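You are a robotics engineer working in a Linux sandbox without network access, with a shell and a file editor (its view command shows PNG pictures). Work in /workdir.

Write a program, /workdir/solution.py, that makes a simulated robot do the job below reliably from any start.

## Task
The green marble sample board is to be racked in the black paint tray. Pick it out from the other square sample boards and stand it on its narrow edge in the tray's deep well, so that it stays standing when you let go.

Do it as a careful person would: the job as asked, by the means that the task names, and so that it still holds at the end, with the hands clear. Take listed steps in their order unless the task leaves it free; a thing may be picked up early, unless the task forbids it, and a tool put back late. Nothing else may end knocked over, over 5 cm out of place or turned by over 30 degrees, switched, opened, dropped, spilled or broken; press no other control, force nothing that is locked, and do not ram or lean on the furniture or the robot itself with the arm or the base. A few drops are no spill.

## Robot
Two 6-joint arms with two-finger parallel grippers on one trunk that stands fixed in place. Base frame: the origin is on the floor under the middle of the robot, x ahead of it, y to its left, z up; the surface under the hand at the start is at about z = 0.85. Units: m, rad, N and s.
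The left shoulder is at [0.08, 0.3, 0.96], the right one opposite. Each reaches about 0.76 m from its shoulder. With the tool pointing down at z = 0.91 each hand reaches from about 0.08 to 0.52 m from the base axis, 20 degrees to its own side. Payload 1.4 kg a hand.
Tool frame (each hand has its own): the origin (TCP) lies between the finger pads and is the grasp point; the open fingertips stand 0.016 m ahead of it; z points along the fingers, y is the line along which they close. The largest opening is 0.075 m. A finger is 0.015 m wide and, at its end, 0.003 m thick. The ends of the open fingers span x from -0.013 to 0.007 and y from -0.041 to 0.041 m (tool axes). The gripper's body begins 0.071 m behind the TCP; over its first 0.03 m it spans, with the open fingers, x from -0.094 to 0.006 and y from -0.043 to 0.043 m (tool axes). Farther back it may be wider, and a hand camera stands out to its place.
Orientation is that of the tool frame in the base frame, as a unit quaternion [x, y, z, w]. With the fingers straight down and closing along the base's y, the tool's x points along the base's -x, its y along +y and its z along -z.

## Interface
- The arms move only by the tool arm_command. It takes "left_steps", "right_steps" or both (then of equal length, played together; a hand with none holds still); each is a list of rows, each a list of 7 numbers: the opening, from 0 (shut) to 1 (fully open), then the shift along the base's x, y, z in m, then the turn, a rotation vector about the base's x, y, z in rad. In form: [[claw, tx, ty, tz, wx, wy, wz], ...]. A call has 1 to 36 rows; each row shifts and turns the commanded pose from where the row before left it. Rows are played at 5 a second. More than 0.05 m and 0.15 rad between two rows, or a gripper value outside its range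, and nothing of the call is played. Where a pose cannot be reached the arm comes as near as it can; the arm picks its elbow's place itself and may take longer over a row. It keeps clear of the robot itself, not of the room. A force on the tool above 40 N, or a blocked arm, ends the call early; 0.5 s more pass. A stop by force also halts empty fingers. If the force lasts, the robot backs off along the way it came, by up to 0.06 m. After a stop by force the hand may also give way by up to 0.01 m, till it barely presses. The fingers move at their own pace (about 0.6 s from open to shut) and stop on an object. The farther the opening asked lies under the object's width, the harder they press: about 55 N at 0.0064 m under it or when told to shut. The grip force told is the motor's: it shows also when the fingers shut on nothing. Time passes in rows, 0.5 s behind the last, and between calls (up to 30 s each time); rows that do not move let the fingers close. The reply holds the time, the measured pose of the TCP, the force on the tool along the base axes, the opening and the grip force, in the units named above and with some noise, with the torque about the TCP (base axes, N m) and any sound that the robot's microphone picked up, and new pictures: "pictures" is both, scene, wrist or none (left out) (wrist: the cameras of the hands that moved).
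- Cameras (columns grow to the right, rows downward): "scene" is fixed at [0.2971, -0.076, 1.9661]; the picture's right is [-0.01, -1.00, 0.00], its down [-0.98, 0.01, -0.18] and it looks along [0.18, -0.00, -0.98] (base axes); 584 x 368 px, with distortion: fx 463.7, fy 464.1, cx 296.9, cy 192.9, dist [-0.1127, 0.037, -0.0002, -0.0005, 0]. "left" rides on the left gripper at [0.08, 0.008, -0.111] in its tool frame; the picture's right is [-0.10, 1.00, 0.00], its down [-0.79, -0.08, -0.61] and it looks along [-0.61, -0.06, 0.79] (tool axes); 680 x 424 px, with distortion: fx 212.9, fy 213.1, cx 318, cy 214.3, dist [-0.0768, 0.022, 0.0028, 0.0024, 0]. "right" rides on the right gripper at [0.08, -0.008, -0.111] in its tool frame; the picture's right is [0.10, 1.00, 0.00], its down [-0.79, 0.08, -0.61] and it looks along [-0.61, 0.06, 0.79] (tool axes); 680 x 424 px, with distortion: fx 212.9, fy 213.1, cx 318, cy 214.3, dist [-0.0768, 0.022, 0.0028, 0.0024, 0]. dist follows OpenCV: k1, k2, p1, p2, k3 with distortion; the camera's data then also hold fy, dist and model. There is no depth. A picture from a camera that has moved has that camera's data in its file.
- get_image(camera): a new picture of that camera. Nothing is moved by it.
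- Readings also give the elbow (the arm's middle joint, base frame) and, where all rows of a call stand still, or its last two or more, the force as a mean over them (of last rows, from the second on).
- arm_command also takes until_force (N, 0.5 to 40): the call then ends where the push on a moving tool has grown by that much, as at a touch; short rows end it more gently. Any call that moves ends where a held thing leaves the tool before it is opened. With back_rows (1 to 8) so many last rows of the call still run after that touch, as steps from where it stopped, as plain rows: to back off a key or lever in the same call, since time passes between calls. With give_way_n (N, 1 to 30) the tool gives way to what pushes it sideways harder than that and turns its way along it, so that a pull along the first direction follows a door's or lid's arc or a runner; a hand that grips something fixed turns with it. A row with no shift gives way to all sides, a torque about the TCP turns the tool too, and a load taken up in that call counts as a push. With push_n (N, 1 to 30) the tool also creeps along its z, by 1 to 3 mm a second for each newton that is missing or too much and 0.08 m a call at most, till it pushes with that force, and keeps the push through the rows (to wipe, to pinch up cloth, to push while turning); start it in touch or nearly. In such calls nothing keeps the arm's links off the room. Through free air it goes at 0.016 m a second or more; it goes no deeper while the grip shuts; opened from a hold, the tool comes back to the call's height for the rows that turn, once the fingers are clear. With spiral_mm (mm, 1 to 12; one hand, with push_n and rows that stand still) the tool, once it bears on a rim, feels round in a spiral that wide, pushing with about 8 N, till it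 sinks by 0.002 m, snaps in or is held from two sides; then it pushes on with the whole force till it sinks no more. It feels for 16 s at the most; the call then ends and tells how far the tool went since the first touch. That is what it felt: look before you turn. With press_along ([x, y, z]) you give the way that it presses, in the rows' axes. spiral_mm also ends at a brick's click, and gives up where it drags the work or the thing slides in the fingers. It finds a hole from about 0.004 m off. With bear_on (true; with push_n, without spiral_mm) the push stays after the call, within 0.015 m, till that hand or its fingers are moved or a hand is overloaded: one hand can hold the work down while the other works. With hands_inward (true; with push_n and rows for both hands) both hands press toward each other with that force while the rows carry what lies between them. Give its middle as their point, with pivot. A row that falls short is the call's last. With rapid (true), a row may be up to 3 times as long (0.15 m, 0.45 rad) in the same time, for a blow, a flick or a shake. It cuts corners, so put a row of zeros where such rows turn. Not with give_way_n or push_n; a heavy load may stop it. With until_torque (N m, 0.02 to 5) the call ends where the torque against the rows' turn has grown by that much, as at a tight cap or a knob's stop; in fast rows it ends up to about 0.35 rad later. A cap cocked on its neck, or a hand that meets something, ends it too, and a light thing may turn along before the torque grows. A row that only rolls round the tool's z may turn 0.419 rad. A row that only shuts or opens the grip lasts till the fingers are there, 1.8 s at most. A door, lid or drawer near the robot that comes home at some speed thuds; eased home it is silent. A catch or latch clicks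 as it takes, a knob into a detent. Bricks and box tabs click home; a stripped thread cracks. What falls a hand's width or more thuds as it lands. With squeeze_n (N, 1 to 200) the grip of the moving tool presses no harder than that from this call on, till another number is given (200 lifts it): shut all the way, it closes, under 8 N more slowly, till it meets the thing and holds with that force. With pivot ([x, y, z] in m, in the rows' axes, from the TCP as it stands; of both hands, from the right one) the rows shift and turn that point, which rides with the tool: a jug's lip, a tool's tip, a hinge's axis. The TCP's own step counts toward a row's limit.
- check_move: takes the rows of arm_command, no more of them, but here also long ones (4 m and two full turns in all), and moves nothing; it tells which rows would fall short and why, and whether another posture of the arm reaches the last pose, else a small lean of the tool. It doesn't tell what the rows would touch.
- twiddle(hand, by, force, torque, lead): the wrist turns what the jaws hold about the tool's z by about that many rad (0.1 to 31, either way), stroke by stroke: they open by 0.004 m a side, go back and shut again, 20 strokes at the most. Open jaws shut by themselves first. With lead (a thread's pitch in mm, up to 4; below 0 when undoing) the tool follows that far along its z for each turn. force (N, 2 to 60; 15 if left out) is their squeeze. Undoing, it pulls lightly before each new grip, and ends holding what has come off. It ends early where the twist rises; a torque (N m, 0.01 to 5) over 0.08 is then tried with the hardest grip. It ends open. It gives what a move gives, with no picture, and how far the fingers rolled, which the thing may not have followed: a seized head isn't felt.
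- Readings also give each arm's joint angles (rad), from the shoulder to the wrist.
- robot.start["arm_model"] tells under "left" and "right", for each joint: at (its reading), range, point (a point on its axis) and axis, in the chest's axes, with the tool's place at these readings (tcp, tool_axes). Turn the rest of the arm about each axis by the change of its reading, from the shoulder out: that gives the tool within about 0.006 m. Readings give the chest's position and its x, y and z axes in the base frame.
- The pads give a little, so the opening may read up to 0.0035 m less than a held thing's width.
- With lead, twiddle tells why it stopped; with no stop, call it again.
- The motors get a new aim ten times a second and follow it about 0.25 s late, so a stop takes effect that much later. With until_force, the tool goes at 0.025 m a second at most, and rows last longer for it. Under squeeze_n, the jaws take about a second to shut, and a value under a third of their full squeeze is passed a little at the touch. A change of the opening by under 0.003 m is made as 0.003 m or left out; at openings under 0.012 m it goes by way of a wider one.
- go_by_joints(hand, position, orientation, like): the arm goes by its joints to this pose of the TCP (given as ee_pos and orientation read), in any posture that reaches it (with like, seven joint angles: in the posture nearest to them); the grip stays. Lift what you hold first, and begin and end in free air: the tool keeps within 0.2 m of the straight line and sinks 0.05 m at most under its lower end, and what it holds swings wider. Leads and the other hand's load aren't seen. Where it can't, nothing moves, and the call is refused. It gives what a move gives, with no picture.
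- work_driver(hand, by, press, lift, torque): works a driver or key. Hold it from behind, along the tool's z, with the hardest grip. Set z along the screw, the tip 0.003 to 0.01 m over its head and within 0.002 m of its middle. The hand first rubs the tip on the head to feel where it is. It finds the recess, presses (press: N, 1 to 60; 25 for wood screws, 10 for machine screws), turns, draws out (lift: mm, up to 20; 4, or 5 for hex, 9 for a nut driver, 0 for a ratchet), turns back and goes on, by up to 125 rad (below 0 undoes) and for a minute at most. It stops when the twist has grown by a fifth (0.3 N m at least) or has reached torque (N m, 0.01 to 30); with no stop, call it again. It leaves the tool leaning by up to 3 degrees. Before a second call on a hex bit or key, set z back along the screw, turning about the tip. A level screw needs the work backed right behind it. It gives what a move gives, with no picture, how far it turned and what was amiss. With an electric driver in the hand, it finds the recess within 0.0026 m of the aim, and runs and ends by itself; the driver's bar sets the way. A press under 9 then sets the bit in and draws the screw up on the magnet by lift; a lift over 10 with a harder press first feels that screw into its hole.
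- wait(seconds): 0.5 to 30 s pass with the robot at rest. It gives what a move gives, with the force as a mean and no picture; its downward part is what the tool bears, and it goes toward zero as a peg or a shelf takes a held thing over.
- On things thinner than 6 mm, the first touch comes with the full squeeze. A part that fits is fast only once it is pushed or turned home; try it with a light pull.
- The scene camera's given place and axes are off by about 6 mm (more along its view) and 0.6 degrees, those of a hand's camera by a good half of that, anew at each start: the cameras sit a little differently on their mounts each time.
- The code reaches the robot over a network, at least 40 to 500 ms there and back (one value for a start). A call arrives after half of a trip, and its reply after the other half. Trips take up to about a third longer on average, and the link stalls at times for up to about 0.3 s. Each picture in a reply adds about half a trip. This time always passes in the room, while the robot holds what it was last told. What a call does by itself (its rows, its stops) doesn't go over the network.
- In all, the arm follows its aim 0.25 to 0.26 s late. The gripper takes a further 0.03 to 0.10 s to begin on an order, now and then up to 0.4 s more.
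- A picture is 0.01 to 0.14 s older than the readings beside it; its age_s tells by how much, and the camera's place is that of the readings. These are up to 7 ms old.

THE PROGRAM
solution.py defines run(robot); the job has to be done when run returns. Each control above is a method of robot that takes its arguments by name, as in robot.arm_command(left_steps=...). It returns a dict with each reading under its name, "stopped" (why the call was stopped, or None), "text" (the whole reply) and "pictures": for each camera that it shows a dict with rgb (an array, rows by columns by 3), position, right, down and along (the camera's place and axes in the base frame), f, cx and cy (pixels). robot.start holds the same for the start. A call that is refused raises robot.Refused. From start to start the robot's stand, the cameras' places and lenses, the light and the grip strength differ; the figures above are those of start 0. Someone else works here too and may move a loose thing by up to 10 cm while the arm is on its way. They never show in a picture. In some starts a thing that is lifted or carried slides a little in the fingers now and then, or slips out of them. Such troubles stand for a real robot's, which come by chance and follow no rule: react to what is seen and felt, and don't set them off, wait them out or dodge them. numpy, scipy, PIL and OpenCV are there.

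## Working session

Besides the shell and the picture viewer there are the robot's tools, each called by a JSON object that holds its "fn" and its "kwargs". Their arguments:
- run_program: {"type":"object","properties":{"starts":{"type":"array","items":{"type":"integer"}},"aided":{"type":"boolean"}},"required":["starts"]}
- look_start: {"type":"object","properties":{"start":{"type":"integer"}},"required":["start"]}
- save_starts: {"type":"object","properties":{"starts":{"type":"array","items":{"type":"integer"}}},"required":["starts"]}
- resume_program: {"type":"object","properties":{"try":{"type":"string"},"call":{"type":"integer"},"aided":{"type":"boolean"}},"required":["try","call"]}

Start 0 reads:
time: 0.0
left_ee_pos: [0.3975, 0.2975, 0.8867]
left_orientation: [0.005, 1.0, -0.003, 0.002]
left_wrist_force: [-0.9, -0.5, 0.7]
left_wrist_torque: [0.0, 0.01, -0.02]
left_gripper_width: 0.0749
left_grip_force: 0.1
left_joint angles: [0.005, 0.464, 0.0, 1.625, 1.051, 1.566, -0.005]
left_elbow: [0.198, 0.2989, 1.1961]
right_ee_pos: [0.3979, -0.3, 0.8852]
right_orientation: [-0.004, 1.0, -0.004, 0.002]
right_wrist_force: [0.1, 0.1, 0.1]
right_wrist_torque: [-0.04, 0.0, 0.0]
right_gripper_width: 0.0749
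right_grip_force: 0.0
right_joint angles: [0.005, 0.466, 0.0, 1.627, 1.044, 1.578, -0.003]
right_elbow: [0.1991, -0.2989, 1.196]
chest position: [-0.0, -0.0, 0.96]
chest axes: [[1.0, 0.0, 0.0], [0.0, 1.0, 0.0], [0.0, 0.0, 1.0]]
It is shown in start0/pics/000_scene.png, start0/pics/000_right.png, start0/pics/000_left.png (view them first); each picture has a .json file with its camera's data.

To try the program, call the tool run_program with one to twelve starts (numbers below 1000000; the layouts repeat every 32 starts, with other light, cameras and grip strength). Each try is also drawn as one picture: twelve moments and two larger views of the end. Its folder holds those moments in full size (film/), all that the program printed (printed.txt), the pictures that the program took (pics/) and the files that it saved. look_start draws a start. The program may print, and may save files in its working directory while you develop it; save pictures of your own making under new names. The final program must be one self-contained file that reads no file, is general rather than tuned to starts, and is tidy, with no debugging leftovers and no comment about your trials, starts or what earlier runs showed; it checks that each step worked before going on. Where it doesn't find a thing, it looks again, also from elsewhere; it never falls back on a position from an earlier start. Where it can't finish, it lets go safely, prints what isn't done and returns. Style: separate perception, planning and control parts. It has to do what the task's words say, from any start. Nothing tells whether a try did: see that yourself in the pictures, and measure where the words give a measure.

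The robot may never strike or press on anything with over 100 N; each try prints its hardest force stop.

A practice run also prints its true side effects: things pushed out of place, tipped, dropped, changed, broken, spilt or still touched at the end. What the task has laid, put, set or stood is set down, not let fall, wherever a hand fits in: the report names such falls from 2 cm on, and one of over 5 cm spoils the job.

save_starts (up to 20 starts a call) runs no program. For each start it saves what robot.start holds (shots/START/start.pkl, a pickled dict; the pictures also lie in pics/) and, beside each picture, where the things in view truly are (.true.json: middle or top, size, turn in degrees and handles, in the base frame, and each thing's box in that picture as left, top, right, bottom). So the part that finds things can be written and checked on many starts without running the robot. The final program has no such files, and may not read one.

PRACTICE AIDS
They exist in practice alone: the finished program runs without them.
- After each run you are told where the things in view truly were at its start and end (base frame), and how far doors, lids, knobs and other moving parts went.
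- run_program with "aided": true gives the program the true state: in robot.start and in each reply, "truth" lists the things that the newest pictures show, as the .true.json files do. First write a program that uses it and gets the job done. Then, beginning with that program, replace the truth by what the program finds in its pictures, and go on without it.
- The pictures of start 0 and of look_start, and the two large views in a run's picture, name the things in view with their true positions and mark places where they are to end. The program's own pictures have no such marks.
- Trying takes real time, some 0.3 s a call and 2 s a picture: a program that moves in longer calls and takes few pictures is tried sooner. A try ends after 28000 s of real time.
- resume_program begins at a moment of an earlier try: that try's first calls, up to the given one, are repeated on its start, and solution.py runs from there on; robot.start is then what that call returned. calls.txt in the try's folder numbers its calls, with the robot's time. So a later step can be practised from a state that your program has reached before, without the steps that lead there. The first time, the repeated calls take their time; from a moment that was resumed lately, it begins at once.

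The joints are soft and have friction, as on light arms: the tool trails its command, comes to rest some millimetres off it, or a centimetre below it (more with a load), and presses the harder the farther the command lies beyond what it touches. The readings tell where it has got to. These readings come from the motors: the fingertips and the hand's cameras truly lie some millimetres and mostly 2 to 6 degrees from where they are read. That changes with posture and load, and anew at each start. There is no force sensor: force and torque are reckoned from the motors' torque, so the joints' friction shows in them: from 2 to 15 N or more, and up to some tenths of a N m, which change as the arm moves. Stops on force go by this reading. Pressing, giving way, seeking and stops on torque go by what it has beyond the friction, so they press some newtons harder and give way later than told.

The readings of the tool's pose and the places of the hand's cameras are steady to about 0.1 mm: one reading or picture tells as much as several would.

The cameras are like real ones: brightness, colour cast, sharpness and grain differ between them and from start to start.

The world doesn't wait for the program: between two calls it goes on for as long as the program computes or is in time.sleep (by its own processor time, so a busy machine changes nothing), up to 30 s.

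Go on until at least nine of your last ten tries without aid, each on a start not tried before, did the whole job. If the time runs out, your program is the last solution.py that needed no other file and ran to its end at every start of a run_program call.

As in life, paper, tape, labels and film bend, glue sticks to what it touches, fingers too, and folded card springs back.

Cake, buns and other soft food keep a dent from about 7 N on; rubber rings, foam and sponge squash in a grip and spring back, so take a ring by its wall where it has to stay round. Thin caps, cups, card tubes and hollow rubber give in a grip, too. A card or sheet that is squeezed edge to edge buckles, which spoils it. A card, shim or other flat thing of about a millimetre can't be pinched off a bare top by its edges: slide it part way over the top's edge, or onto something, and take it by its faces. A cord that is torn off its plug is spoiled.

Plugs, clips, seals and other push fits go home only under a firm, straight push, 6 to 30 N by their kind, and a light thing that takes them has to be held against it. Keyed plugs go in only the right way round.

```bash
cd /workdir && ls -laR . | head -50 && cat start0/pics/*.json && nproc && free -g
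```

```text
.:
total 16
drwxr-xr-x  4 agent agent 4096 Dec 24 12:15 .
drwxr-xr-x 22 root  root  4096 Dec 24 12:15 ..
drwxr-xr-x  2 agent agent 4096 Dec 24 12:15 pics
drwxr-xr-x  3 agent agent 4096 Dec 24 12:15 start0

./pics:
total 8
drwxr-xr-x 2 agent agent 4096 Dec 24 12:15 .
drwxr-xr-x 4 agent agent 4096 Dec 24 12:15 ..

./start0:
total 12
drwxr-xr-x 3 agent agent 4096 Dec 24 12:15 .
drwxr-xr-x 4 agent agent 4096 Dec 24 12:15 ..
drwxr-xr-x 2 agent agent 4096 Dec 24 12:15 pics

./start0/pics:
total 1004
drwxr-xr-x 2 agent agent   4096 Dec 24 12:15 .
drwxr-xr-x 3 agent agent   4096 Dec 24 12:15 ..
-rw-r--r-- 1 agent agent    276 Jan  1  1970 000_left.json
-rw-r--r-- 1 agent agent 327563 Jan  1  1970 000_left.png
-rw-r--r-- 1 agent agent    274 Jan  1  1970 000_right.json
-rw-r--r-- 1 agent agent 366404 Jan  1  1970 000_right.png
-rw-r--r-- 1 agent agent    275 Jan  1  1970 000_scene.json
-rw-r--r-- 1 agent agent 309952 Jan  1  1970 000_scene.png
{"position": [0.3171, 0.3072, 0.9974], "right": [0.1084, 0.9941, -0.005], "down": [0.7848, -0.0825, 0.6142], "along": [0.6101, -0.0705, -0.7892], "f": 212.9, "cx": 318.0, "cy": 214.3, "fy": 213.1, "dist": [-0.0768, 0.022, 0.0028, 0.0024, 0], "model": "radial", "age_s": 0.132}{"position": [0.3174, -0.3076, 0.9961], "right": [-0.1069, 0.9943, -0.0073], "down": [0.7841, 0.0889, 0.6143], "along": [0.6114, 0.06, -0.789], "f": 212.9, "cx": 318.0, "cy": 214.3, "fy": 213.1, "dist": [-0.0768, 0.022, 0.0028, 0.0024, 0], "model": "radial", "age_s": 0.107}{"position": [0.2971, -0.076, 1.9661], "right": [-0.0075, -1.0, 0.0], "down": [-0.9834, 0.0074, -0.1811], "along": [0.1811, -0.0014, -0.9835], "f": 463.7, "cx": 296.9, "cy": 192.9, "fy": 464.1, "dist": [-0.1127, 0.037, -0.0002, -0.0005, 0], "model": "radial", "age_s": 0.125}2
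               total        used        free      shared  buff/cache   available
Mem:               3           0           3           0           0           3
Swap:              0           0           0
```

View /workdir/start0/pics/000_scene.png

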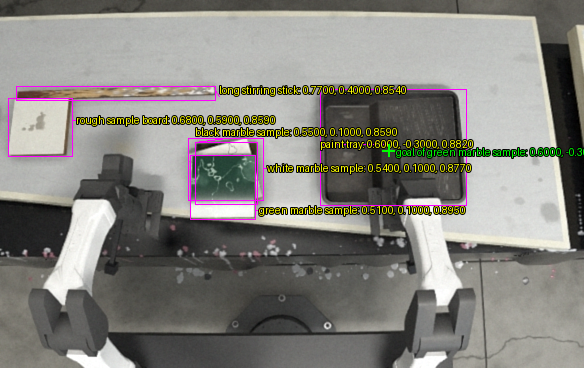

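View /workdir/start0/pics/000_right.png

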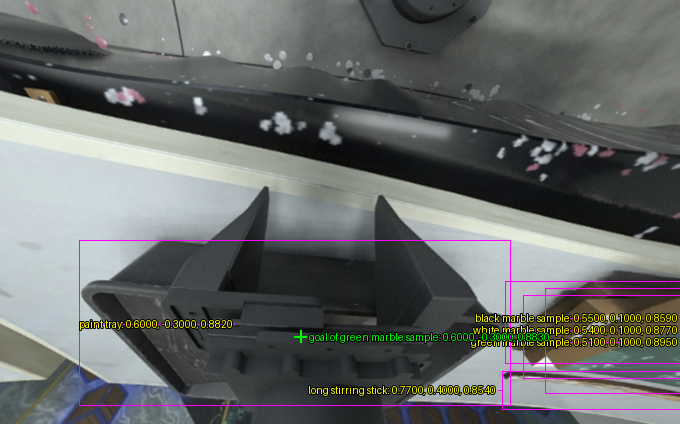

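View /workdir/start0/pics/000_left.png

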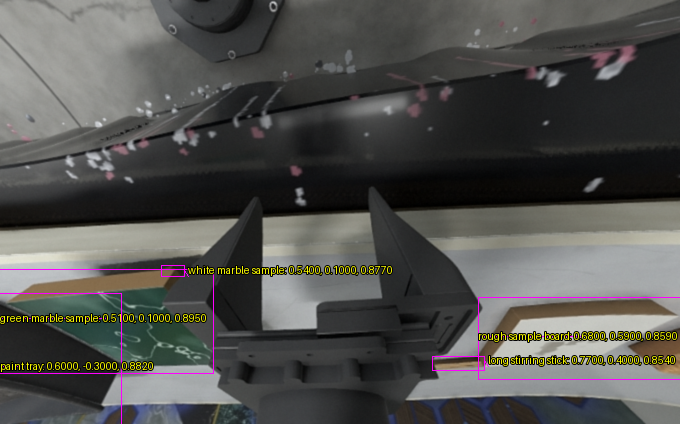

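{"fn": "save_starts", "kwargs": {"starts": [0,1,2,3,4,5,6,7,8,9,10,11,12,13,14,15]}}

```text
shots/0: start.pkl, pics/000_scene.true.json, pics/000_right.true.json, pics/000_left.true.json
shots/1: start.pkl, pics/000_scene.true.json, pics/000_right.true.json, pics/000_left.true.json
shots/2: start.pkl, pics/000_scene.true.json, pics/000_right.true.json, pics/000_left.true.json
shots/3: start.pkl, pics/000_scene.true.json, pics/000_right.true.json, pics/000_left.true.json
shots/4: start.pkl, pics/000_scene.true.json, pics/000_right.true.json, pics/000_left.true.json
shots/5: start.pkl, pics/000_scene.true.json, pics/000_right.true.json, pics/000_left.true.json
shots/6: start.pkl, pics/000_scene.true.json, pics/000_right.true.json, pics/000_left.true.json
shots/7: start.pkl, pics/000_scene.true.json, pics/000_right.true.json, pics/000_left.true.json
shots/8: start.pkl, pics/000_scene.true.json, pics/000_right.true.json, pics/000_left.true.json
shots/9: start.pkl, pics/000_scene.true.json, pics/000_right.true.json, pics/000_left.true.json
shots/10: start.pkl, pics/000_scene.true.json, pics/000_right.true.json, pics/000_left.true.json
shots/11: start.pkl, pics/000_scene.true.json, pics/000_right.true.json, pics/000_left.true.json
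shots/12: start.pkl, pics/000_scene.true.json, pics/000_right.true.json, pics/000_left.true.json
shots/13: start.pkl, pics/000_scene.true.json, pics/000_right.true.json, pics/000_left.true.json
shots/14: start.pkl, pics/000_scene.true.json, pics/000_right.true.json, pics/000_left.true.json
shots/15: start.pkl, pics/000_scene.true.json, pics/000_right.true.json, pics/000_left.true.json
```

{"fn": "look_start", "kwargs": {"start": 1}}

```text
time: 0.0
left_ee_pos: [0.379, 0.4067, 0.8866]
left_orientation: [0.005, 1.0, -0.003, 0.003]
left_wrist_force: [-0.3, -0.3, 0.0]
left_wrist_torque: [-0.02, -0.02, -0.02]
left_gripper_width: 0.075
left_grip_force: 0.0
left_joint angles: [-0.288, 0.452, 0.0, 1.641, 1.047, 1.564, -0.298]
left_elbow: [0.19, 0.3381, 1.1972]
right_ee_pos: [0.3072, -0.2999, 0.8849]
right_orientation: [-0.005, 1.0, -0.003, 0.004]
right_wrist_force: [0.3, 0.3, 0.4]
right_wrist_torque: [0.01, 0.01, 0.0]
right_gripper_width: 0.075
right_grip_force: 0.1
right_joint angles: [0.005, 0.136, 0.0, 2.065, 0.932, 1.576, -0.007]
right_elbow: [0.1161, -0.3, 1.2222]
chest position: [-0.0002, 0.0, 0.96]
chest axes: [[1.0, 0.0, 0.0], [0.0, 1.0, 0.0], [0.0, 0.0, 1.0]]
pictures: runs/002_start1/pics/000_scene.png, runs/002_start1/pics/000_right.png, runs/002_start1/pics/000_left.png
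```

{"fn": "save_starts", "kwargs": {"starts": [16,17,18,19,20,21,22,23,24,25,26,27,28,29,30,31]}}

```text
shots/16: start.pkl, pics/000_scene.true.json, pics/000_right.true.json, pics/000_left.true.json
shots/17: start.pkl, pics/000_scene.true.json, pics/000_right.true.json, pics/000_left.true.json
shots/18: start.pkl, pics/000_scene.true.json, pics/000_right.true.json, pics/000_left.true.json
shots/19: start.pkl, pics/000_scene.true.json, pics/000_right.true.json, pics/000_left.true.json
shots/20: start.pkl, pics/000_scene.true.json, pics/000_right.true.json, pics/000_left.true.json
shots/21: start.pkl, pics/000_scene.true.json, pics/000_right.true.json, pics/000_left.true.json
shots/22: start.pkl, pics/000_scene.true.json, pics/000_right.true.json, pics/000_left.true.json
shots/23: start.pkl, pics/000_scene.true.json, pics/000_right.true.json, pics/000_left.true.json
shots/24: start.pkl, pics/000_scene.true.json, pics/000_right.true.json, pics/000_left.true.json
shots/25: start.pkl, pics/000_scene.true.json, pics/000_right.true.json, pics/000_left.true.json
shots/26: start.pkl, pics/000_scene.true.json, pics/000_right.true.json, pics/000_left.true.json
shots/27: start.pkl, pics/000_scene.true.json, pics/000_right.true.json, pics/000_left.true.json
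shots/28: start.pkl, pics/000_scene.true.json, pics/000_right.true.json, pics/000_left.true.json
shots/29: start.pkl, pics/000_scene.true.json, pics/000_right.true.json, pics/000_left.true.json
shots/30: start.pkl, pics/000_scene.true.json, pics/000_right.true.json, pics/000_left.true.json
shots/31: start.pkl, pics/000_scene.true.json, pics/000_right.true.json, pics/000_left.true.json
```

```bash
cd /workdir && ls shots/0 shots/0/pics; cat shots/0/pics/000_scene.true.json; echo; python3 -c "
import pickle
d=pickle.load(open('shots/0/start.pkl','rb'))
for k,v in d.items():
    if k=='pictures':
        for c,p in v.items(): print(c,{kk:(vv if kk!='rgb' else vv.shape) for kk,vv in p.items()})
    else: print(k,repr(v))
"; python3 -V; pip list 2>/dev/null
```

```text
shots/0:
pics
start.pkl

shots/0/pics:
000_left.json
000_left.png
000_left.true.json
000_right.json
000_right.png
000_right.true.json
000_scene.json
000_scene.png
000_scene.true.json
{"time_s": 0.0, "things": [{"name": "green marble sample", "centre": [0.51, 0.1, 0.895], "size": [0.15, 0.15, 0.018], "yaw": -90.0, "tilt": 0, "foot_top_z": [0.886, 0.904], "box": [190, 155, 255, 219]}, {"name": "paint tray", "centre": [0.6, -0.3, 0.882], "size": [0.34, 0.28, 0.065], "yaw": -90.0, "tilt": 0, "foot_top_z": [0.85, 0.915], "box": [320, 89, 466, 205]}, {"name": "white marble sample", "centre": [0.54, 0.1, 0.877], "size": [0.15, 0.15, 0.018], "yaw": -75.0, "tilt": 0, "foot_top_z": [0.868, 0.886], "box": [188, 138, 263, 200]}, {"name": "black marble sample", "centre": [0.55, 0.1, 0.859], "size": [0.15, 0.15, 0.018], "yaw": -90.0, "tilt": 0, "foot_top_z": [0.85, 0.868], "box": [195, 142, 257, 204]}, {"name": "long stirring stick", "centre": [0.77, 0.4, 0.854], "size": [0.531, 0.024, 0.009], "yaw": -90.0, "tilt": 0, "foot_top_z":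 [0.85, 0.859], "box": [16, 86, 215, 100]}, {"name": "rough sample board", "centre": [0.68, 0.59, 0.859], "size": [0.15, 0.15, 0.018], "yaw": -90.0, "tilt": 0, "foot_top_z": [0.85, 0.868], "box": [8, 98, 72, 156]}]}
stopped None
text 'time: 0.0\nleft_ee_pos: [0.3975, 0.2975, 0.8867]\nleft_orientation: [0.005, 1.0, -0.003, 0.002]\nleft_wrist_force: [-0.9, -0.5, 0.7]\nleft_wrist_torque: [0.0, 0.01, -0.02]\nleft_gripper_width: 0.0749\nleft_grip_force: 0.1\nleft_joint angles: [0.005, 0.464, 0.0, 1.625, 1.051, 1.566, -0.005]\nleft_elbow: [0.198, 0.2989, 1.1961]\nright_ee_pos: [0.3979, -0.3, 0.8852]\nright_orientation: [-0.004, 1.0, -0.004, 0.002]\nright_wrist_force: [0.1, 0.1, 0.1]\nright_wrist_torque: [-0.04, 0.0, 0.0]\nright_gripper_width: 0.0749\nright_grip_force: 0.0\nright_joint angles: [0.005, 0.466, 0.0, 1.627, 1.044, 1.578, -0.003]\nright_elbow: [0.1991, -0.2989, 1.196]\nchest position: [-0.0, -0.0, 0.96]\nchest axes: [[1.0, 0.0, 0.0], [0.0, 1.0, 0.0], [0.0, 0.0, 1.0]]'
time 0.0
left_ee_pos [0.3975, 0.2975, 0.8867]
left_orientation [0.005, 1.0, -0.003, 0.002]
left_wrist_force [-0.9, -0.5, 0.7]
left_wrist_torque [0.0, 0.01, -0.02]
left_gripper_width 0.0749
left_grip_force 0.1
left_joint angles [0.005, 0.464, 0.0, 1.625, 1.051, 1.566, -0.005]
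left_elbow [0.198, 0.2989, 1.1961]
right_ee_pos [0.3979, -0.3, 0.8852]
right_orientation [-0.004, 1.0, -0.004, 0.002]
right_wrist_force [0.1, 0.1, 0.1]
right_wrist_torque [-0.04, 0.0, 0.0]
right_gripper_width 0.0749
right_grip_force 0.0
right_joint angles [0.005, 0.466, 0.0, 1.627, 1.044, 1.578, -0.003]
right_elbow [0.1991, -0.2989, 1.196]
chest position [-0.0, -0.0, 0.96]
chest axes [[1.0, 0.0, 0.0], [0.0, 1.0, 0.0], [0.0, 0.0, 1.0]]
scene {'position': array([ 0.2971, -0.076 ,  1.9661]), 'right': array([-0.0075, -1.    ,  0.    ]), 'down': array([-0.9834,  0.0074, -0.1811]), 'along': array([ 0.1811, -0.0014, -0.9835]), 'f': 463.7, 'cx': 296.9, 'cy': 192.9, 'fy': 464.1, 'dist': array([-0.1127,  0.037 , -0.0002, -0.0005,  0.    ]), 'model': 'radial', 'age_s': 0.125, 'rgb': (368, 584, 3)}
right {'position': array([ 0.3174, -0.3076,  0.9961]), 'right': array([-0.1069,  0.9943, -0.0073]), 'down': array([0.7841, 0.0889, 0.6143]), 'along': array([ 0.6114,  0.06  , -0.789 ]), 'f': 212.9, 'cx': 318.0, 'cy': 214.3, 'fy': 213.1, 'dist': array([-0.0768,  0.022 ,  0.0028,  0.0024,  0.    ]), 'model': 'radial', 'age_s': 0.107, 'rgb': (424, 680, 3)}
left {'position': array([0.3171, 0.3072, 0.9974]), 'right': array([ 0.1084,  0.9941, -0.005 ]), 'down': array([ 0.7848, -0.0825,  0.6142]), 'along': array([ 0.6101, -0.0705, -0.7892]), 'f': 212.9, 'cx': 318.0, 'cy': 214.3, 'fy': 213.1, 'dist': array([-0.0768,  0.022 ,  0.0028,  0.0024,  0.    ]), 'model': 'radial', 'age_s': 0.132, 'rgb': (424, 680, 3)}
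arm_model {'left': {'at': [0.00541, 0.46391, 0.0, 1.62438, 1.05034, 1.56469, -0.00559], 'range': [[-2.58309, 3.01942], [-1.53589, 2.05949], [0.0, 0.0], [0.03491, 3.05433], [-1.53589, 1.53589], [0.03491, 3.10669], [-2.05949, 2.05949]], 'point': [[0.06, 0.3, -0.0409], [0.08, 0.2999, 0.0], [0.08, 0.2999, 0.0], [0.1981, 0.2992, 0.2361], [0.4407, 0.2979, 0.167], [0.4804, 0.2977, 0.0931], [0.441, 0.2977, 0.0577]], 'axis': [[0.0, 0.0, -1.0], [0.0055, 1.0, 0.0], [0.0, 0.0, 0.0], [0.0055, 1.0, 0.0], [0.0055, 1.0, 0.0], [1.0, -0.0055, 0.003], [-0.003, 0.0061, 1.0]], 'slides': [False, False, False, False, False, False, False], 'tcp': [0.3974, 0.2974, -0.0734], 'tool_axes': [[-0.9999, 0.0111, -0.003], [0.0111, 0.9999, -0.006], [0.003, -0.0061, -1.0]]}, 'right': {'at': [0.00506, 0.46618, 0.0, 1.62682, 1.04423, 1.57865, -0.00419], 'range': [[-2.58309, 3.01942], [-1.53589, 2.05949], [0.0, 0.0], [0.03491, 3.05433], [-1.53589, 1.53589], [0.03491, 3.10669], [-2.05949, 2.05949]], 'point': [[0.06, -0.3, -0.0409], [0.08, -0.2999, 0.0], [0.08, -0.2999, 0.0], [0.1987, -0.2993, 0.2358], [0.4409, -0.298, 0.1656], [0.4808, -0.2979, 0.0918], [0.4414, -0.2983, 0.0563]], 'axis': [[0.0, 0.0, 1.0], [-0.0051, 1.0, 0.0], [0.0, 0.0, 0.0], [-0.0051, 1.0, 0.0], [-0.0051, 1.0, 0.0], [-1.0, -0.0051, -0.0044], [0.0044, -0.0078, -1.0]], 'slides': [False, False, False, False, False, False, False], 'tcp': [0.398, -0.2998, -0.0748], 'tool_axes': [[-0.9999, -0.0093, -0.0043], [-0.0093, 0.9999, -0.0078], [0.0044, -0.0078, -1.0]]}}
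Python 3.13.15
```

```bash
cd /workdir && python3 -c "
import json,pickle
for s in range(32):
    t=json.load(open(f'shots/{s}/pics/000_scene.true.json'))
    d=pickle.load(open(f'shots/{s}/start.pkl','rb'))
    print(s,'L',d['left_ee_pos'],'R',d['right_ee_pos'],'cam',d['scene']['position'], d['scene']['rgb'].shape)
    for th in t['things']:
        print('    ',th['name'][:18].ljust(18),th['centre'],th['size'],th['yaw'],th['tilt'],th['foot_top_z'])
"
python3 -c "
from PIL import Image
for k in range(2):
    W=Image.new('RGB',(584*3+0,368*3))
    for j in range(9):
        im=Image.open(f'shots/{k*9+j}/pics/000_scene.png')
        W.paste(im,((j%3)*584,(j//3)*368))
    W.save(f'pics/m{k}.png')
"
```

```text
Traceback (most recent call last):
  File "<string>", line 6, in <module>
    print(s,'L',d['left_ee_pos'],'R',d['right_ee_pos'],'cam',d['scene']['position'], d['scene']['rgb'].shape)
                                                             ~^^^^^^^^^
KeyError: 'scene'
```

View /workdir/pics/m0.png

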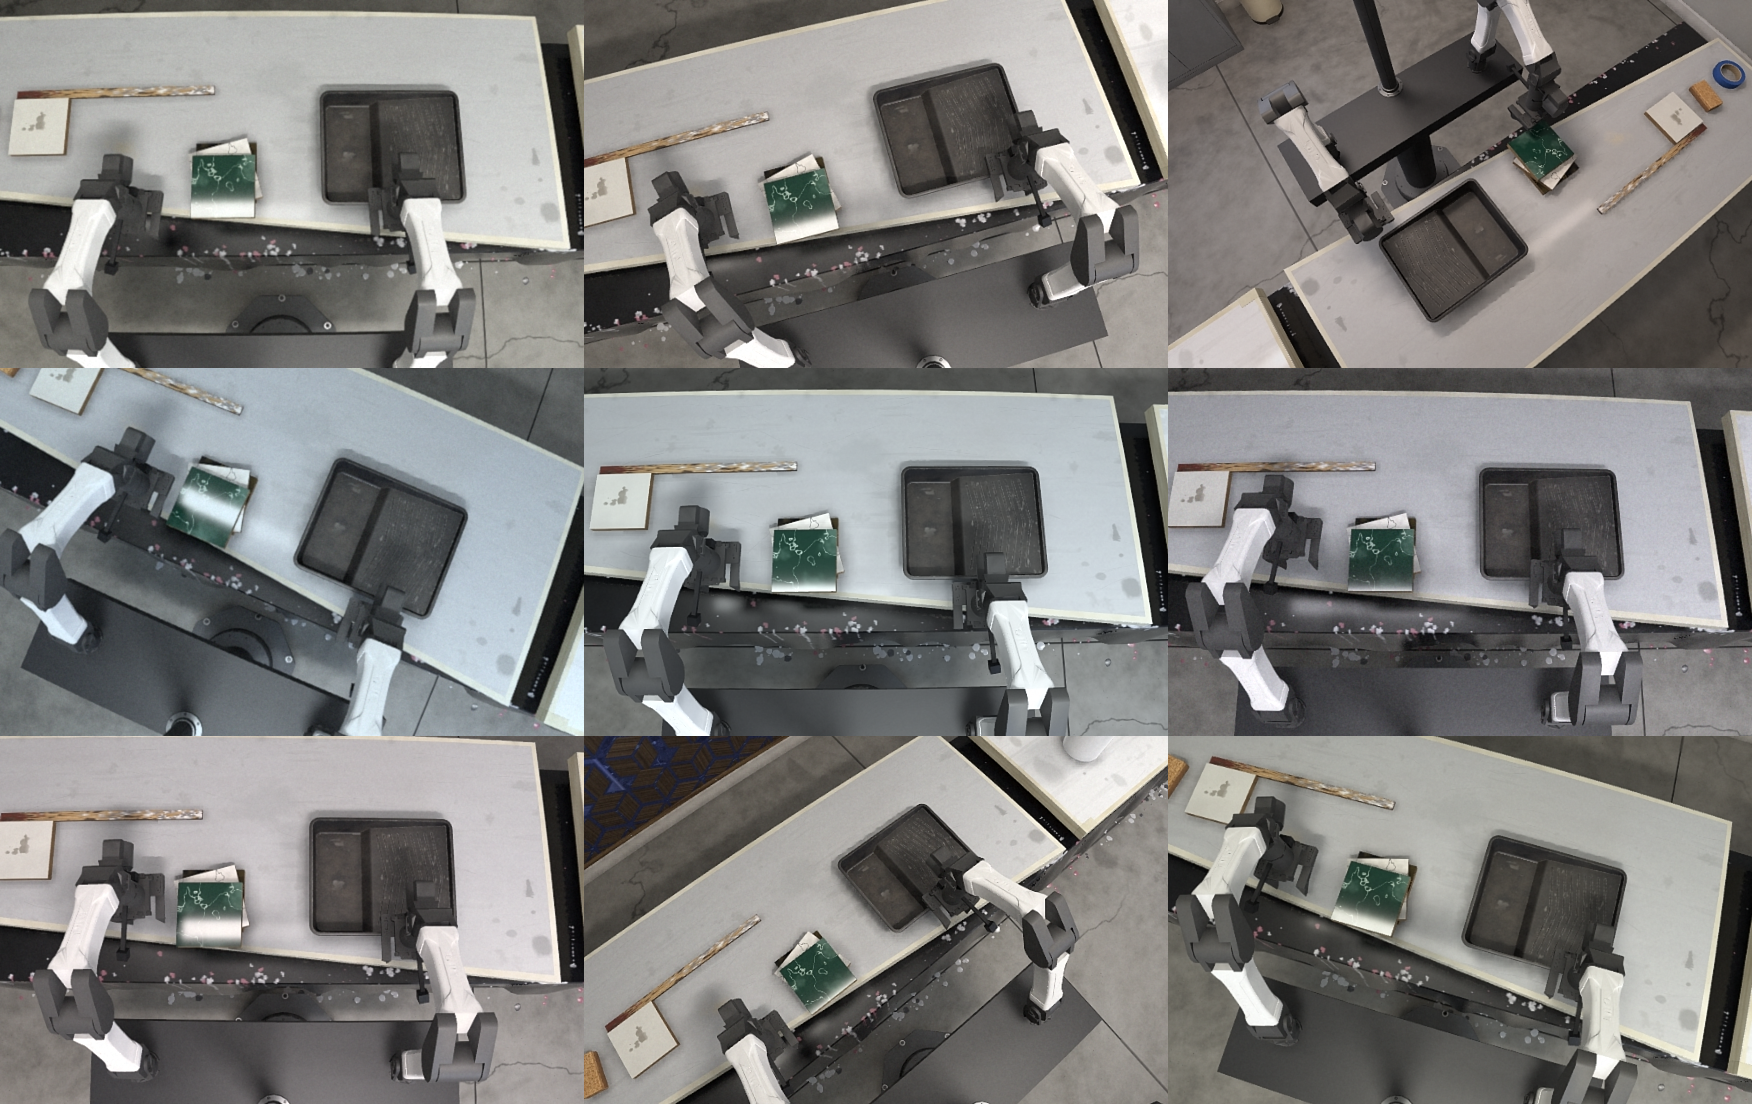

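```bash
cd /workdir && python3 -c "
import json,pickle
for s in range(32):
    t=json.load(open(f'shots/{s}/pics/000_scene.true.json'))
    d=pickle.load(open(f'shots/{s}/start.pkl','rb'))
    p=d['pictures']
    print(s,'L',d['left_ee_pos'],'R',d['right_ee_pos'],'cam',p['scene']['position'], p['scene']['rgb'].shape, p['scene']['f'], p['left']['f'], p['left']['rgb'].shape)
    for th in t['things']:
        if any(k in th['name'] for k in ('marble','tray')): print('    ',th['name'][:12].ljust(12),th['centre'],th['yaw'],th['tilt'],th['size'] if s<2 else '')
"
python3 -c "
from PIL import Image
for k in range(1,4):
    W=Image.new('RGB',(584*3+0,368*3))
    for j in range(9):
        if k*9+j>31: break
        im=Image.open(f'shots/{k*9+j}/pics/000_scene.png')
        W.paste(im,((j%3)*584,(j//3)*368))
    W.save(f'pics/m{k}.png')
"
```

```text
0 L [0.3975, 0.2975, 0.8867] R [0.3979, -0.3, 0.8852] cam [ 0.2971 -0.076   1.9661] (368, 584, 3) 463.7 212.9 (424, 680, 3)
     green marble [0.51, 0.1, 0.895] -90.0 0 [0.15, 0.15, 0.018]
     paint tray   [0.6, -0.3, 0.882] -90.0 0 [0.34, 0.28, 0.065]
     white marble [0.54, 0.1, 0.877] -75.0 0 [0.15, 0.15, 0.018]
     black marble [0.55, 0.1, 0.859] -90.0 0 [0.15, 0.15, 0.018]
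1 L [0.379, 0.4067, 0.8866] R [0.3072, -0.2999, 0.8849] cam [0.1943 0.0823 1.9686] (368, 584, 3) 463.7 212.9 (424, 680, 3)
     green marble [0.41, 0.2, 0.895] -90.0 0 [0.15, 0.15, 0.018]
     paint tray   [0.5, -0.2, 0.882] -90.0 0 [0.34, 0.28, 0.065]
     white marble [0.44, 0.2, 0.877] -75.0 0 [0.15, 0.15, 0.018]
     black marble [0.45, 0.2, 0.859] -90.0 0 [0.15, 0.15, 0.018]
2 L [0.3055, 0.3006, 0.8844] R [0.3055, -0.3014, 0.8839] cam [ 0.711  -0.2319  1.869 ] (368, 584, 3) 347.6 212.9 (424, 680, 3)
     green marble [0.46, 0.25, 0.895] -90.0 0 
     paint tray   [0.55, -0.15, 0.882] -90.0 0 
     white marble [0.49, 0.25, 0.877] -75.0 0 
     black marble [0.5, 0.25, 0.859] -90.0 0 
3 L [0.3967, 0.2971, 0.8843] R [0.3056, -0.3001, 0.8841] cam [ 0.3419 -0.1267  1.9608] (368, 584, 3) 463.7 212.9 (424, 680, 3)
     green marble [0.46, 0.15, 0.895] -90.0 0 
     paint tray   [0.55, -0.25, 0.882] -90.0 0 
     white marble [0.49, 0.15, 0.877] -75.0 0 
     black marble [0.5, 0.15, 0.859] -90.0 0 
4 L [0.3976, 0.3, 0.8849] R [0.3035, -0.2998, 0.8843] cam [ 0.2118 -0.0727  1.9577] (368, 584, 3) 463.7 212.9 (424, 680, 3)
     green marble [0.46, 0.1, 0.895] -90.0 0 
     paint tray   [0.55, -0.3, 0.882] -90.0 0 
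     white marble [0.49, 0.1, 0.877] -75.0 0 
     black marble [0.5, 0.1, 0.859] -90.0 0 
5 L [0.3989, 0.2982, 0.885] R [0.3033, -0.3, 0.8846] cam [ 0.1475 -0.0751  1.9529] (368, 584, 3) 463.7 212.9 (424, 680, 3)
     green marble [0.41, 0.1, 0.895] -90.0 0 
     paint tray   [0.5, -0.3, 0.882] -90.0 0 
     white marble [0.44, 0.1, 0.877] -75.0 0 
     black marble [0.45, 0.1, 0.859] -90.0 0 
6 L [0.3971, 0.302, 0.8855] R [0.3075, -0.3002, 0.8846] cam [ 0.2411 -0.0588  1.9576] (368, 584, 3) 463.7 212.9 (424, 680, 3)
     green marble [0.41, 0.15, 0.895] -90.0 0 
     paint tray   [0.5, -0.25, 0.882] -90.0 0 
     white marble [0.44, 0.15, 0.877] -75.0 0 
     black marble [0.45, 0.15, 0.859] -90.0 0 
7 L [0.3992, 0.2997, 0.8855] R [0.3974, -0.3027, 0.8848] cam [0.252  0.0867 1.9378] (368, 584, 3) 390.9 212.9 (424, 680, 3)
     green marble [0.51, 0.1, 0.895] -90.0 0 
     paint tray   [0.6, -0.3, 0.882] -90.0 0 
     white marble [0.54, 0.1, 0.877] -75.0 0 
     black marble [0.55, 0.1, 0.859] -90.0 0 
8 L [0.3811, 0.4077, 0.8854] R [0.3073, -0.3022, 0.8846] cam [ 0.1832 -0.0931  1.96  ] (368, 584, 3) 463.7 212.9 (424, 680, 3)
     green marble [0.41, 0.2, 0.895] -90.0 0 
     paint tray   [0.5, -0.2, 0.882] -90.0 0 
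     white marble [0.44, 0.2, 0.877] -75.0 0 
     black marble [0.45, 0.2, 0.859] -90.0 0 
9 L [0.3065, 0.3003, 0.8847] R [0.3051, -0.2983, 0.8842] cam [0.1688 0.0967 1.8902] (368, 584, 3) 430.7 212.9 (424, 680, 3)
     green marble [0.46, 0.25, 0.895] -90.0 0 
     paint tray   [0.55, -0.15, 0.882] -90.0 0 
     white marble [0.49, 0.25, 0.877] -75.0 0 
     black marble [0.5, 0.25, 0.859] -90.0 0 
10 L [0.3935, 0.3031, 0.886] R [0.3058, -0.3001, 0.8841] cam [ 0.4518 -0.1307  1.9696] (368, 584, 3) 463.7 212.9 (424, 680, 3)
     green marble [0.46, 0.15, 0.895] -90.0 0 
     paint tray   [0.55, -0.25, 0.882] -90.0 0 
     white marble [0.49, 0.15, 0.877] -75.0 0 
     black marble [0.5, 0.15, 0.859] -90.0 0 
11 L [0.397, 0.3008, 0.885] R [0.3058, -0.3026, 0.8846] cam [ 0.5288 -0.1238  1.9864] (368, 584, 3) 463.7 212.9 (424, 680, 3)
     green marble [0.46, 0.1, 0.895] -90.0 0 
     paint tray   [0.55, -0.3, 0.882] -90.0 0 
     white marble [0.49, 0.1, 0.877] -75.0 0 
     black marble [0.5, 0.1, 0.859] -90.0 0 
12 L [0.3993, 0.3032, 0.8853] R [0.3063, -0.3009, 0.8845] cam [ 0.4061 -0.2293  1.9796] (368, 584, 3) 364.8 212.9 (424, 680, 3)
     green marble [0.41, 0.1, 0.895] -90.0 0 
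     paint tray   [0.5, -0.3, 0.882] -90.0 0 
     white marble [0.44, 0.1, 0.877] -75.0 0 
     black marble [0.45, 0.1, 0.859] -90.0 0 
13 L [0.3988, 0.3027, 0.8856] R [0.307, -0.3027, 0.8846] cam [0.2416 0.0601 1.9502] (368, 584, 3) 380.1 212.9 (424, 680, 3)
     green marble [0.41, 0.15, 0.895] -90.0 0 
     paint tray   [0.5, -0.25, 0.882] -90.0 0 
     white marble [0.44, 0.15, 0.877] -75.0 0 
     black marble [0.45, 0.15, 0.859] -90.0 0 
14 L [0.3082, 0.299, 0.886] R [0.3067, -0.3015, 0.8843] cam [0.1049 0.0564 1.8692] (368, 584, 3) 463.7 212.9 (424, 680, 3)
     green marble [0.46, 0.25, 0.895] -90.0 0 
     paint tray   [0.55, -0.15, 0.882] -90.0 0 
     white marble [0.49, 0.25, 0.877] -75.0 0 
     black marble [0.5, 0.25, 0.859] -90.0 0 
15 L [0.3931, 0.2972, 0.8922] R [0.3055, -0.2976, 0.8846] cam [ 0.2865 -0.035   1.9544] (368, 584, 3) 453.9 212.9 (424, 680, 3)
     green marble [0.46, 0.15, 0.895] -90.0 0 
     paint tray   [0.55, -0.25, 0.882] -90.0 0 
     white marble [0.49, 0.15, 0.877] -75.0 0 
     black marble [0.5, 0.15, 0.859] -90.0 0 
16 L [0.3961, 0.3026, 0.8872] R [0.3066, -0.2998, 0.884] cam [0.1675 0.1155 1.9236] (368, 584, 3) 398.4 212.9 (424, 680, 3)
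     green marble [0.46, 0.1, 0.895] -90.0 0 
     paint tray   [0.55, -0.3, 0.882] -90.0 0 
     white marble [0.49, 0.1, 0.877] -75.0 0 
     black marble [0.5, 0.1, 0.859] -90.0 0 
17 L [0.3969, 0.2985, 0.8848] R [0.3063, -0.2994, 0.8846] cam [ 0.2188 -0.1518  1.9681] (368, 584, 3) 463.7 212.9 (424, 680, 3)
     green marble [0.41, 0.1, 0.895] -90.0 0 
     paint tray   [0.5, -0.3, 0.882] -90.0 0 
     white marble [0.44, 0.1, 0.877] -75.0 0 
     black marble [0.45, 0.1, 0.859] -90.0 0 
18 L [0.3988, 0.3032, 0.8853] R [0.3073, -0.3001, 0.8843] cam [0.1265 0.0546 1.9224] (368, 584, 3) 445.0 212.9 (424, 680, 3)
     green marble [0.41, 0.15, 0.895] -90.0 0 
     paint tray   [0.5, -0.25, 0.882] -90.0 0 
     white marble [0.44, 0.15, 0.877] -75.0 0 
     black marble [0.45, 0.15, 0.859] -90.0 0 
19 L [0.3982, 0.2996, 0.8849] R [0.3064, -0.2998, 0.8843] cam [ 0.3126 -0.157   1.9543] (368, 584, 3) 463.7 212.9 (424, 680, 3)
     green marble [0.46, 0.15, 0.895] -90.0 0 
     paint tray   [0.55, -0.25, 0.882] -90.0 0 
     white marble [0.49, 0.15, 0.877] -75.0 0 
     black marble [0.5, 0.15, 0.859] -90.0 0 
20 L [0.3972, 0.2997, 0.886] R [0.3066, -0.3008, 0.8843] cam [0.2029 0.0969 1.9367] (368, 584, 3) 392.8 212.9 (424, 680, 3)
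     green marble [0.46, 0.1, 0.895] -90.0 0 
     paint tray   [0.55, -0.3, 0.882] -90.0 0 
     white marble [0.49, 0.1, 0.877] -75.0 0 
     black marble [0.5, 0.1, 0.859] -90.0 0 
21 L [0.3968, 0.3004, 0.8867] R [0.3092, -0.2998, 0.8864] cam [0.2155 0.1686 1.9357] (368, 584, 3) 384.5 212.9 (424, 680, 3)
     green marble [0.41, 0.1, 0.895] -90.0 0 
     paint tray   [0.504, -0.3, 0.882] -91.0 0 
     white marble [0.44, 0.1, 0.877] -75.0 0 
     black marble [0.45, 0.1, 0.859] -90.0 0 
22 L [0.3963, 0.2993, 0.8853] R [0.3033, -0.3015, 0.8841] cam [ 0.0492 -0.0258  1.8983] (368, 584, 3) 463.7 212.9 (424, 680, 3)
     green marble [0.41, 0.15, 0.895] -90.0 0 
     paint tray   [0.5, -0.25, 0.882] -90.0 0 
     white marble [0.44, 0.15, 0.877] -75.0 0 
     black marble [0.45, 0.15, 0.859] -90.0 0 
23 L [0.3978, 0.2997, 0.8846] R [0.3072, -0.2998, 0.8833] cam [ 0.3006 -0.1337  1.976 ] (368, 584, 3) 463.7 212.9 (424, 680, 3)
     green marble [0.46, 0.1, 0.895] -90.0 0 
     paint tray   [0.55, -0.3, 0.882] -90.0 0 
     white marble [0.49, 0.1, 0.877] -75.0 0 
     black marble [0.5, 0.1, 0.859] -90.0 0 
24 L [0.3935, 0.3035, 0.889] R [0.306, -0.2998, 0.8843] cam [ 0.1801 -0.0247  1.9624] (368, 584, 3) 463.7 212.9 (424, 680, 3)
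     green marble [0.41, 0.1, 0.895] -90.0 0 
     paint tray   [0.5, -0.3, 0.882] -90.0 0 
     white marble [0.44, 0.1, 0.877] -75.0 0 
     black marble [0.45, 0.1, 0.859] -90.0 0 
25 L [0.3975, 0.3033, 0.8852] R [0.3062, -0.3001, 0.8844] cam [0.588  0.1918 1.9165] (368, 584, 3) 463.7 212.9 (424, 680, 3)
     green marble [0.41, 0.15, 0.895] -90.0 0 
     paint tray   [0.5, -0.25, 0.882] -90.0 0 
     white marble [0.44, 0.15, 0.877] -75.0 0 
     black marble [0.45, 0.15, 0.859] -90.0 0 
26 L [0.3939, 0.3023, 0.889] R [0.3072, -0.2999, 0.8844] cam [ 0.1901 -0.1994  1.9582] (368, 584, 3) 463.7 212.9 (424, 680, 3)
     green marble [0.41, 0.1, 0.895] -90.0 0 
     paint tray   [0.5, -0.3, 0.882] -90.0 0 
     white marble [0.44, 0.1, 0.877] -75.0 0 
     black marble [0.45, 0.1, 0.859] -90.0 0 
27 L [0.3966, 0.2987, 0.8851] R [0.3087, -0.2996, 0.8853] cam [ 0.1295 -0.026   1.9279] (368, 584, 3) 463.7 212.9 (424, 680, 3)
     green marble [0.41, 0.15, 0.895] -90.0 0 
     paint tray   [0.5, -0.25, 0.882] -90.0 0 
     white marble [0.44, 0.15, 0.877] -75.0 0 
     black marble [0.45, 0.15, 0.859] -90.0 0 
28 L [0.3966, 0.3018, 0.8853] R [0.3067, -0.3001, 0.8845] cam [ 0.3472 -0.2146  1.9566] (368, 584, 3) 463.7 212.9 (424, 680, 3)
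     green marble [0.41, 0.15, 0.895] -90.0 0 
     paint tray   [0.5, -0.25, 0.882] -90.0 0 
     white marble [0.44, 0.15, 0.877] -75.0 0 
     black marble [0.45, 0.15, 0.859] -90.0 0 
29 L [0.3979, 0.3025, 0.8853] R [0.303, -0.3004, 0.8844] cam [ 0.6262 -0.2918  1.9121] (368, 584, 3) 337.8 212.9 (424, 680, 3)
     green marble [0.41, 0.15, 0.895] -90.0 0 
     paint tray   [0.5, -0.25, 0.882] -90.0 0 
     white marble [0.44, 0.15, 0.877] -75.0 0 
     black marble [0.45, 0.15, 0.859] -90.0 0 
30 L [0.394, 0.2989, 0.8894] R [0.3066, -0.3, 0.8841] cam [0.141  0.126  1.9126] (368, 584, 3) 391.2 212.9 (424, 680, 3)
     green marble [0.41, 0.15, 0.895] -90.0 0 
     paint tray   [0.5, -0.25, 0.882] -90.0 0 
     white marble [0.44, 0.15, 0.877] -75.0 0 
     black marble [0.45, 0.15, 0.859] -90.0 0 
31 L [0.3972, 0.3018, 0.8854] R [0.3054, -0.3001, 0.8845] cam [ 0.3588 -0.1912  1.9612] (368, 584, 3) 463.7 212.9 (424, 680, 3)
     green marble [0.41, 0.15, 0.895] -90.0 0 
     paint tray   [0.5, -0.25, 0.882] -90.0 0 
     white marble [0.44, 0.15, 0.877] -75.0 0 
     black marble [0.45, 0.15, 0.859] -90.0 0 
```

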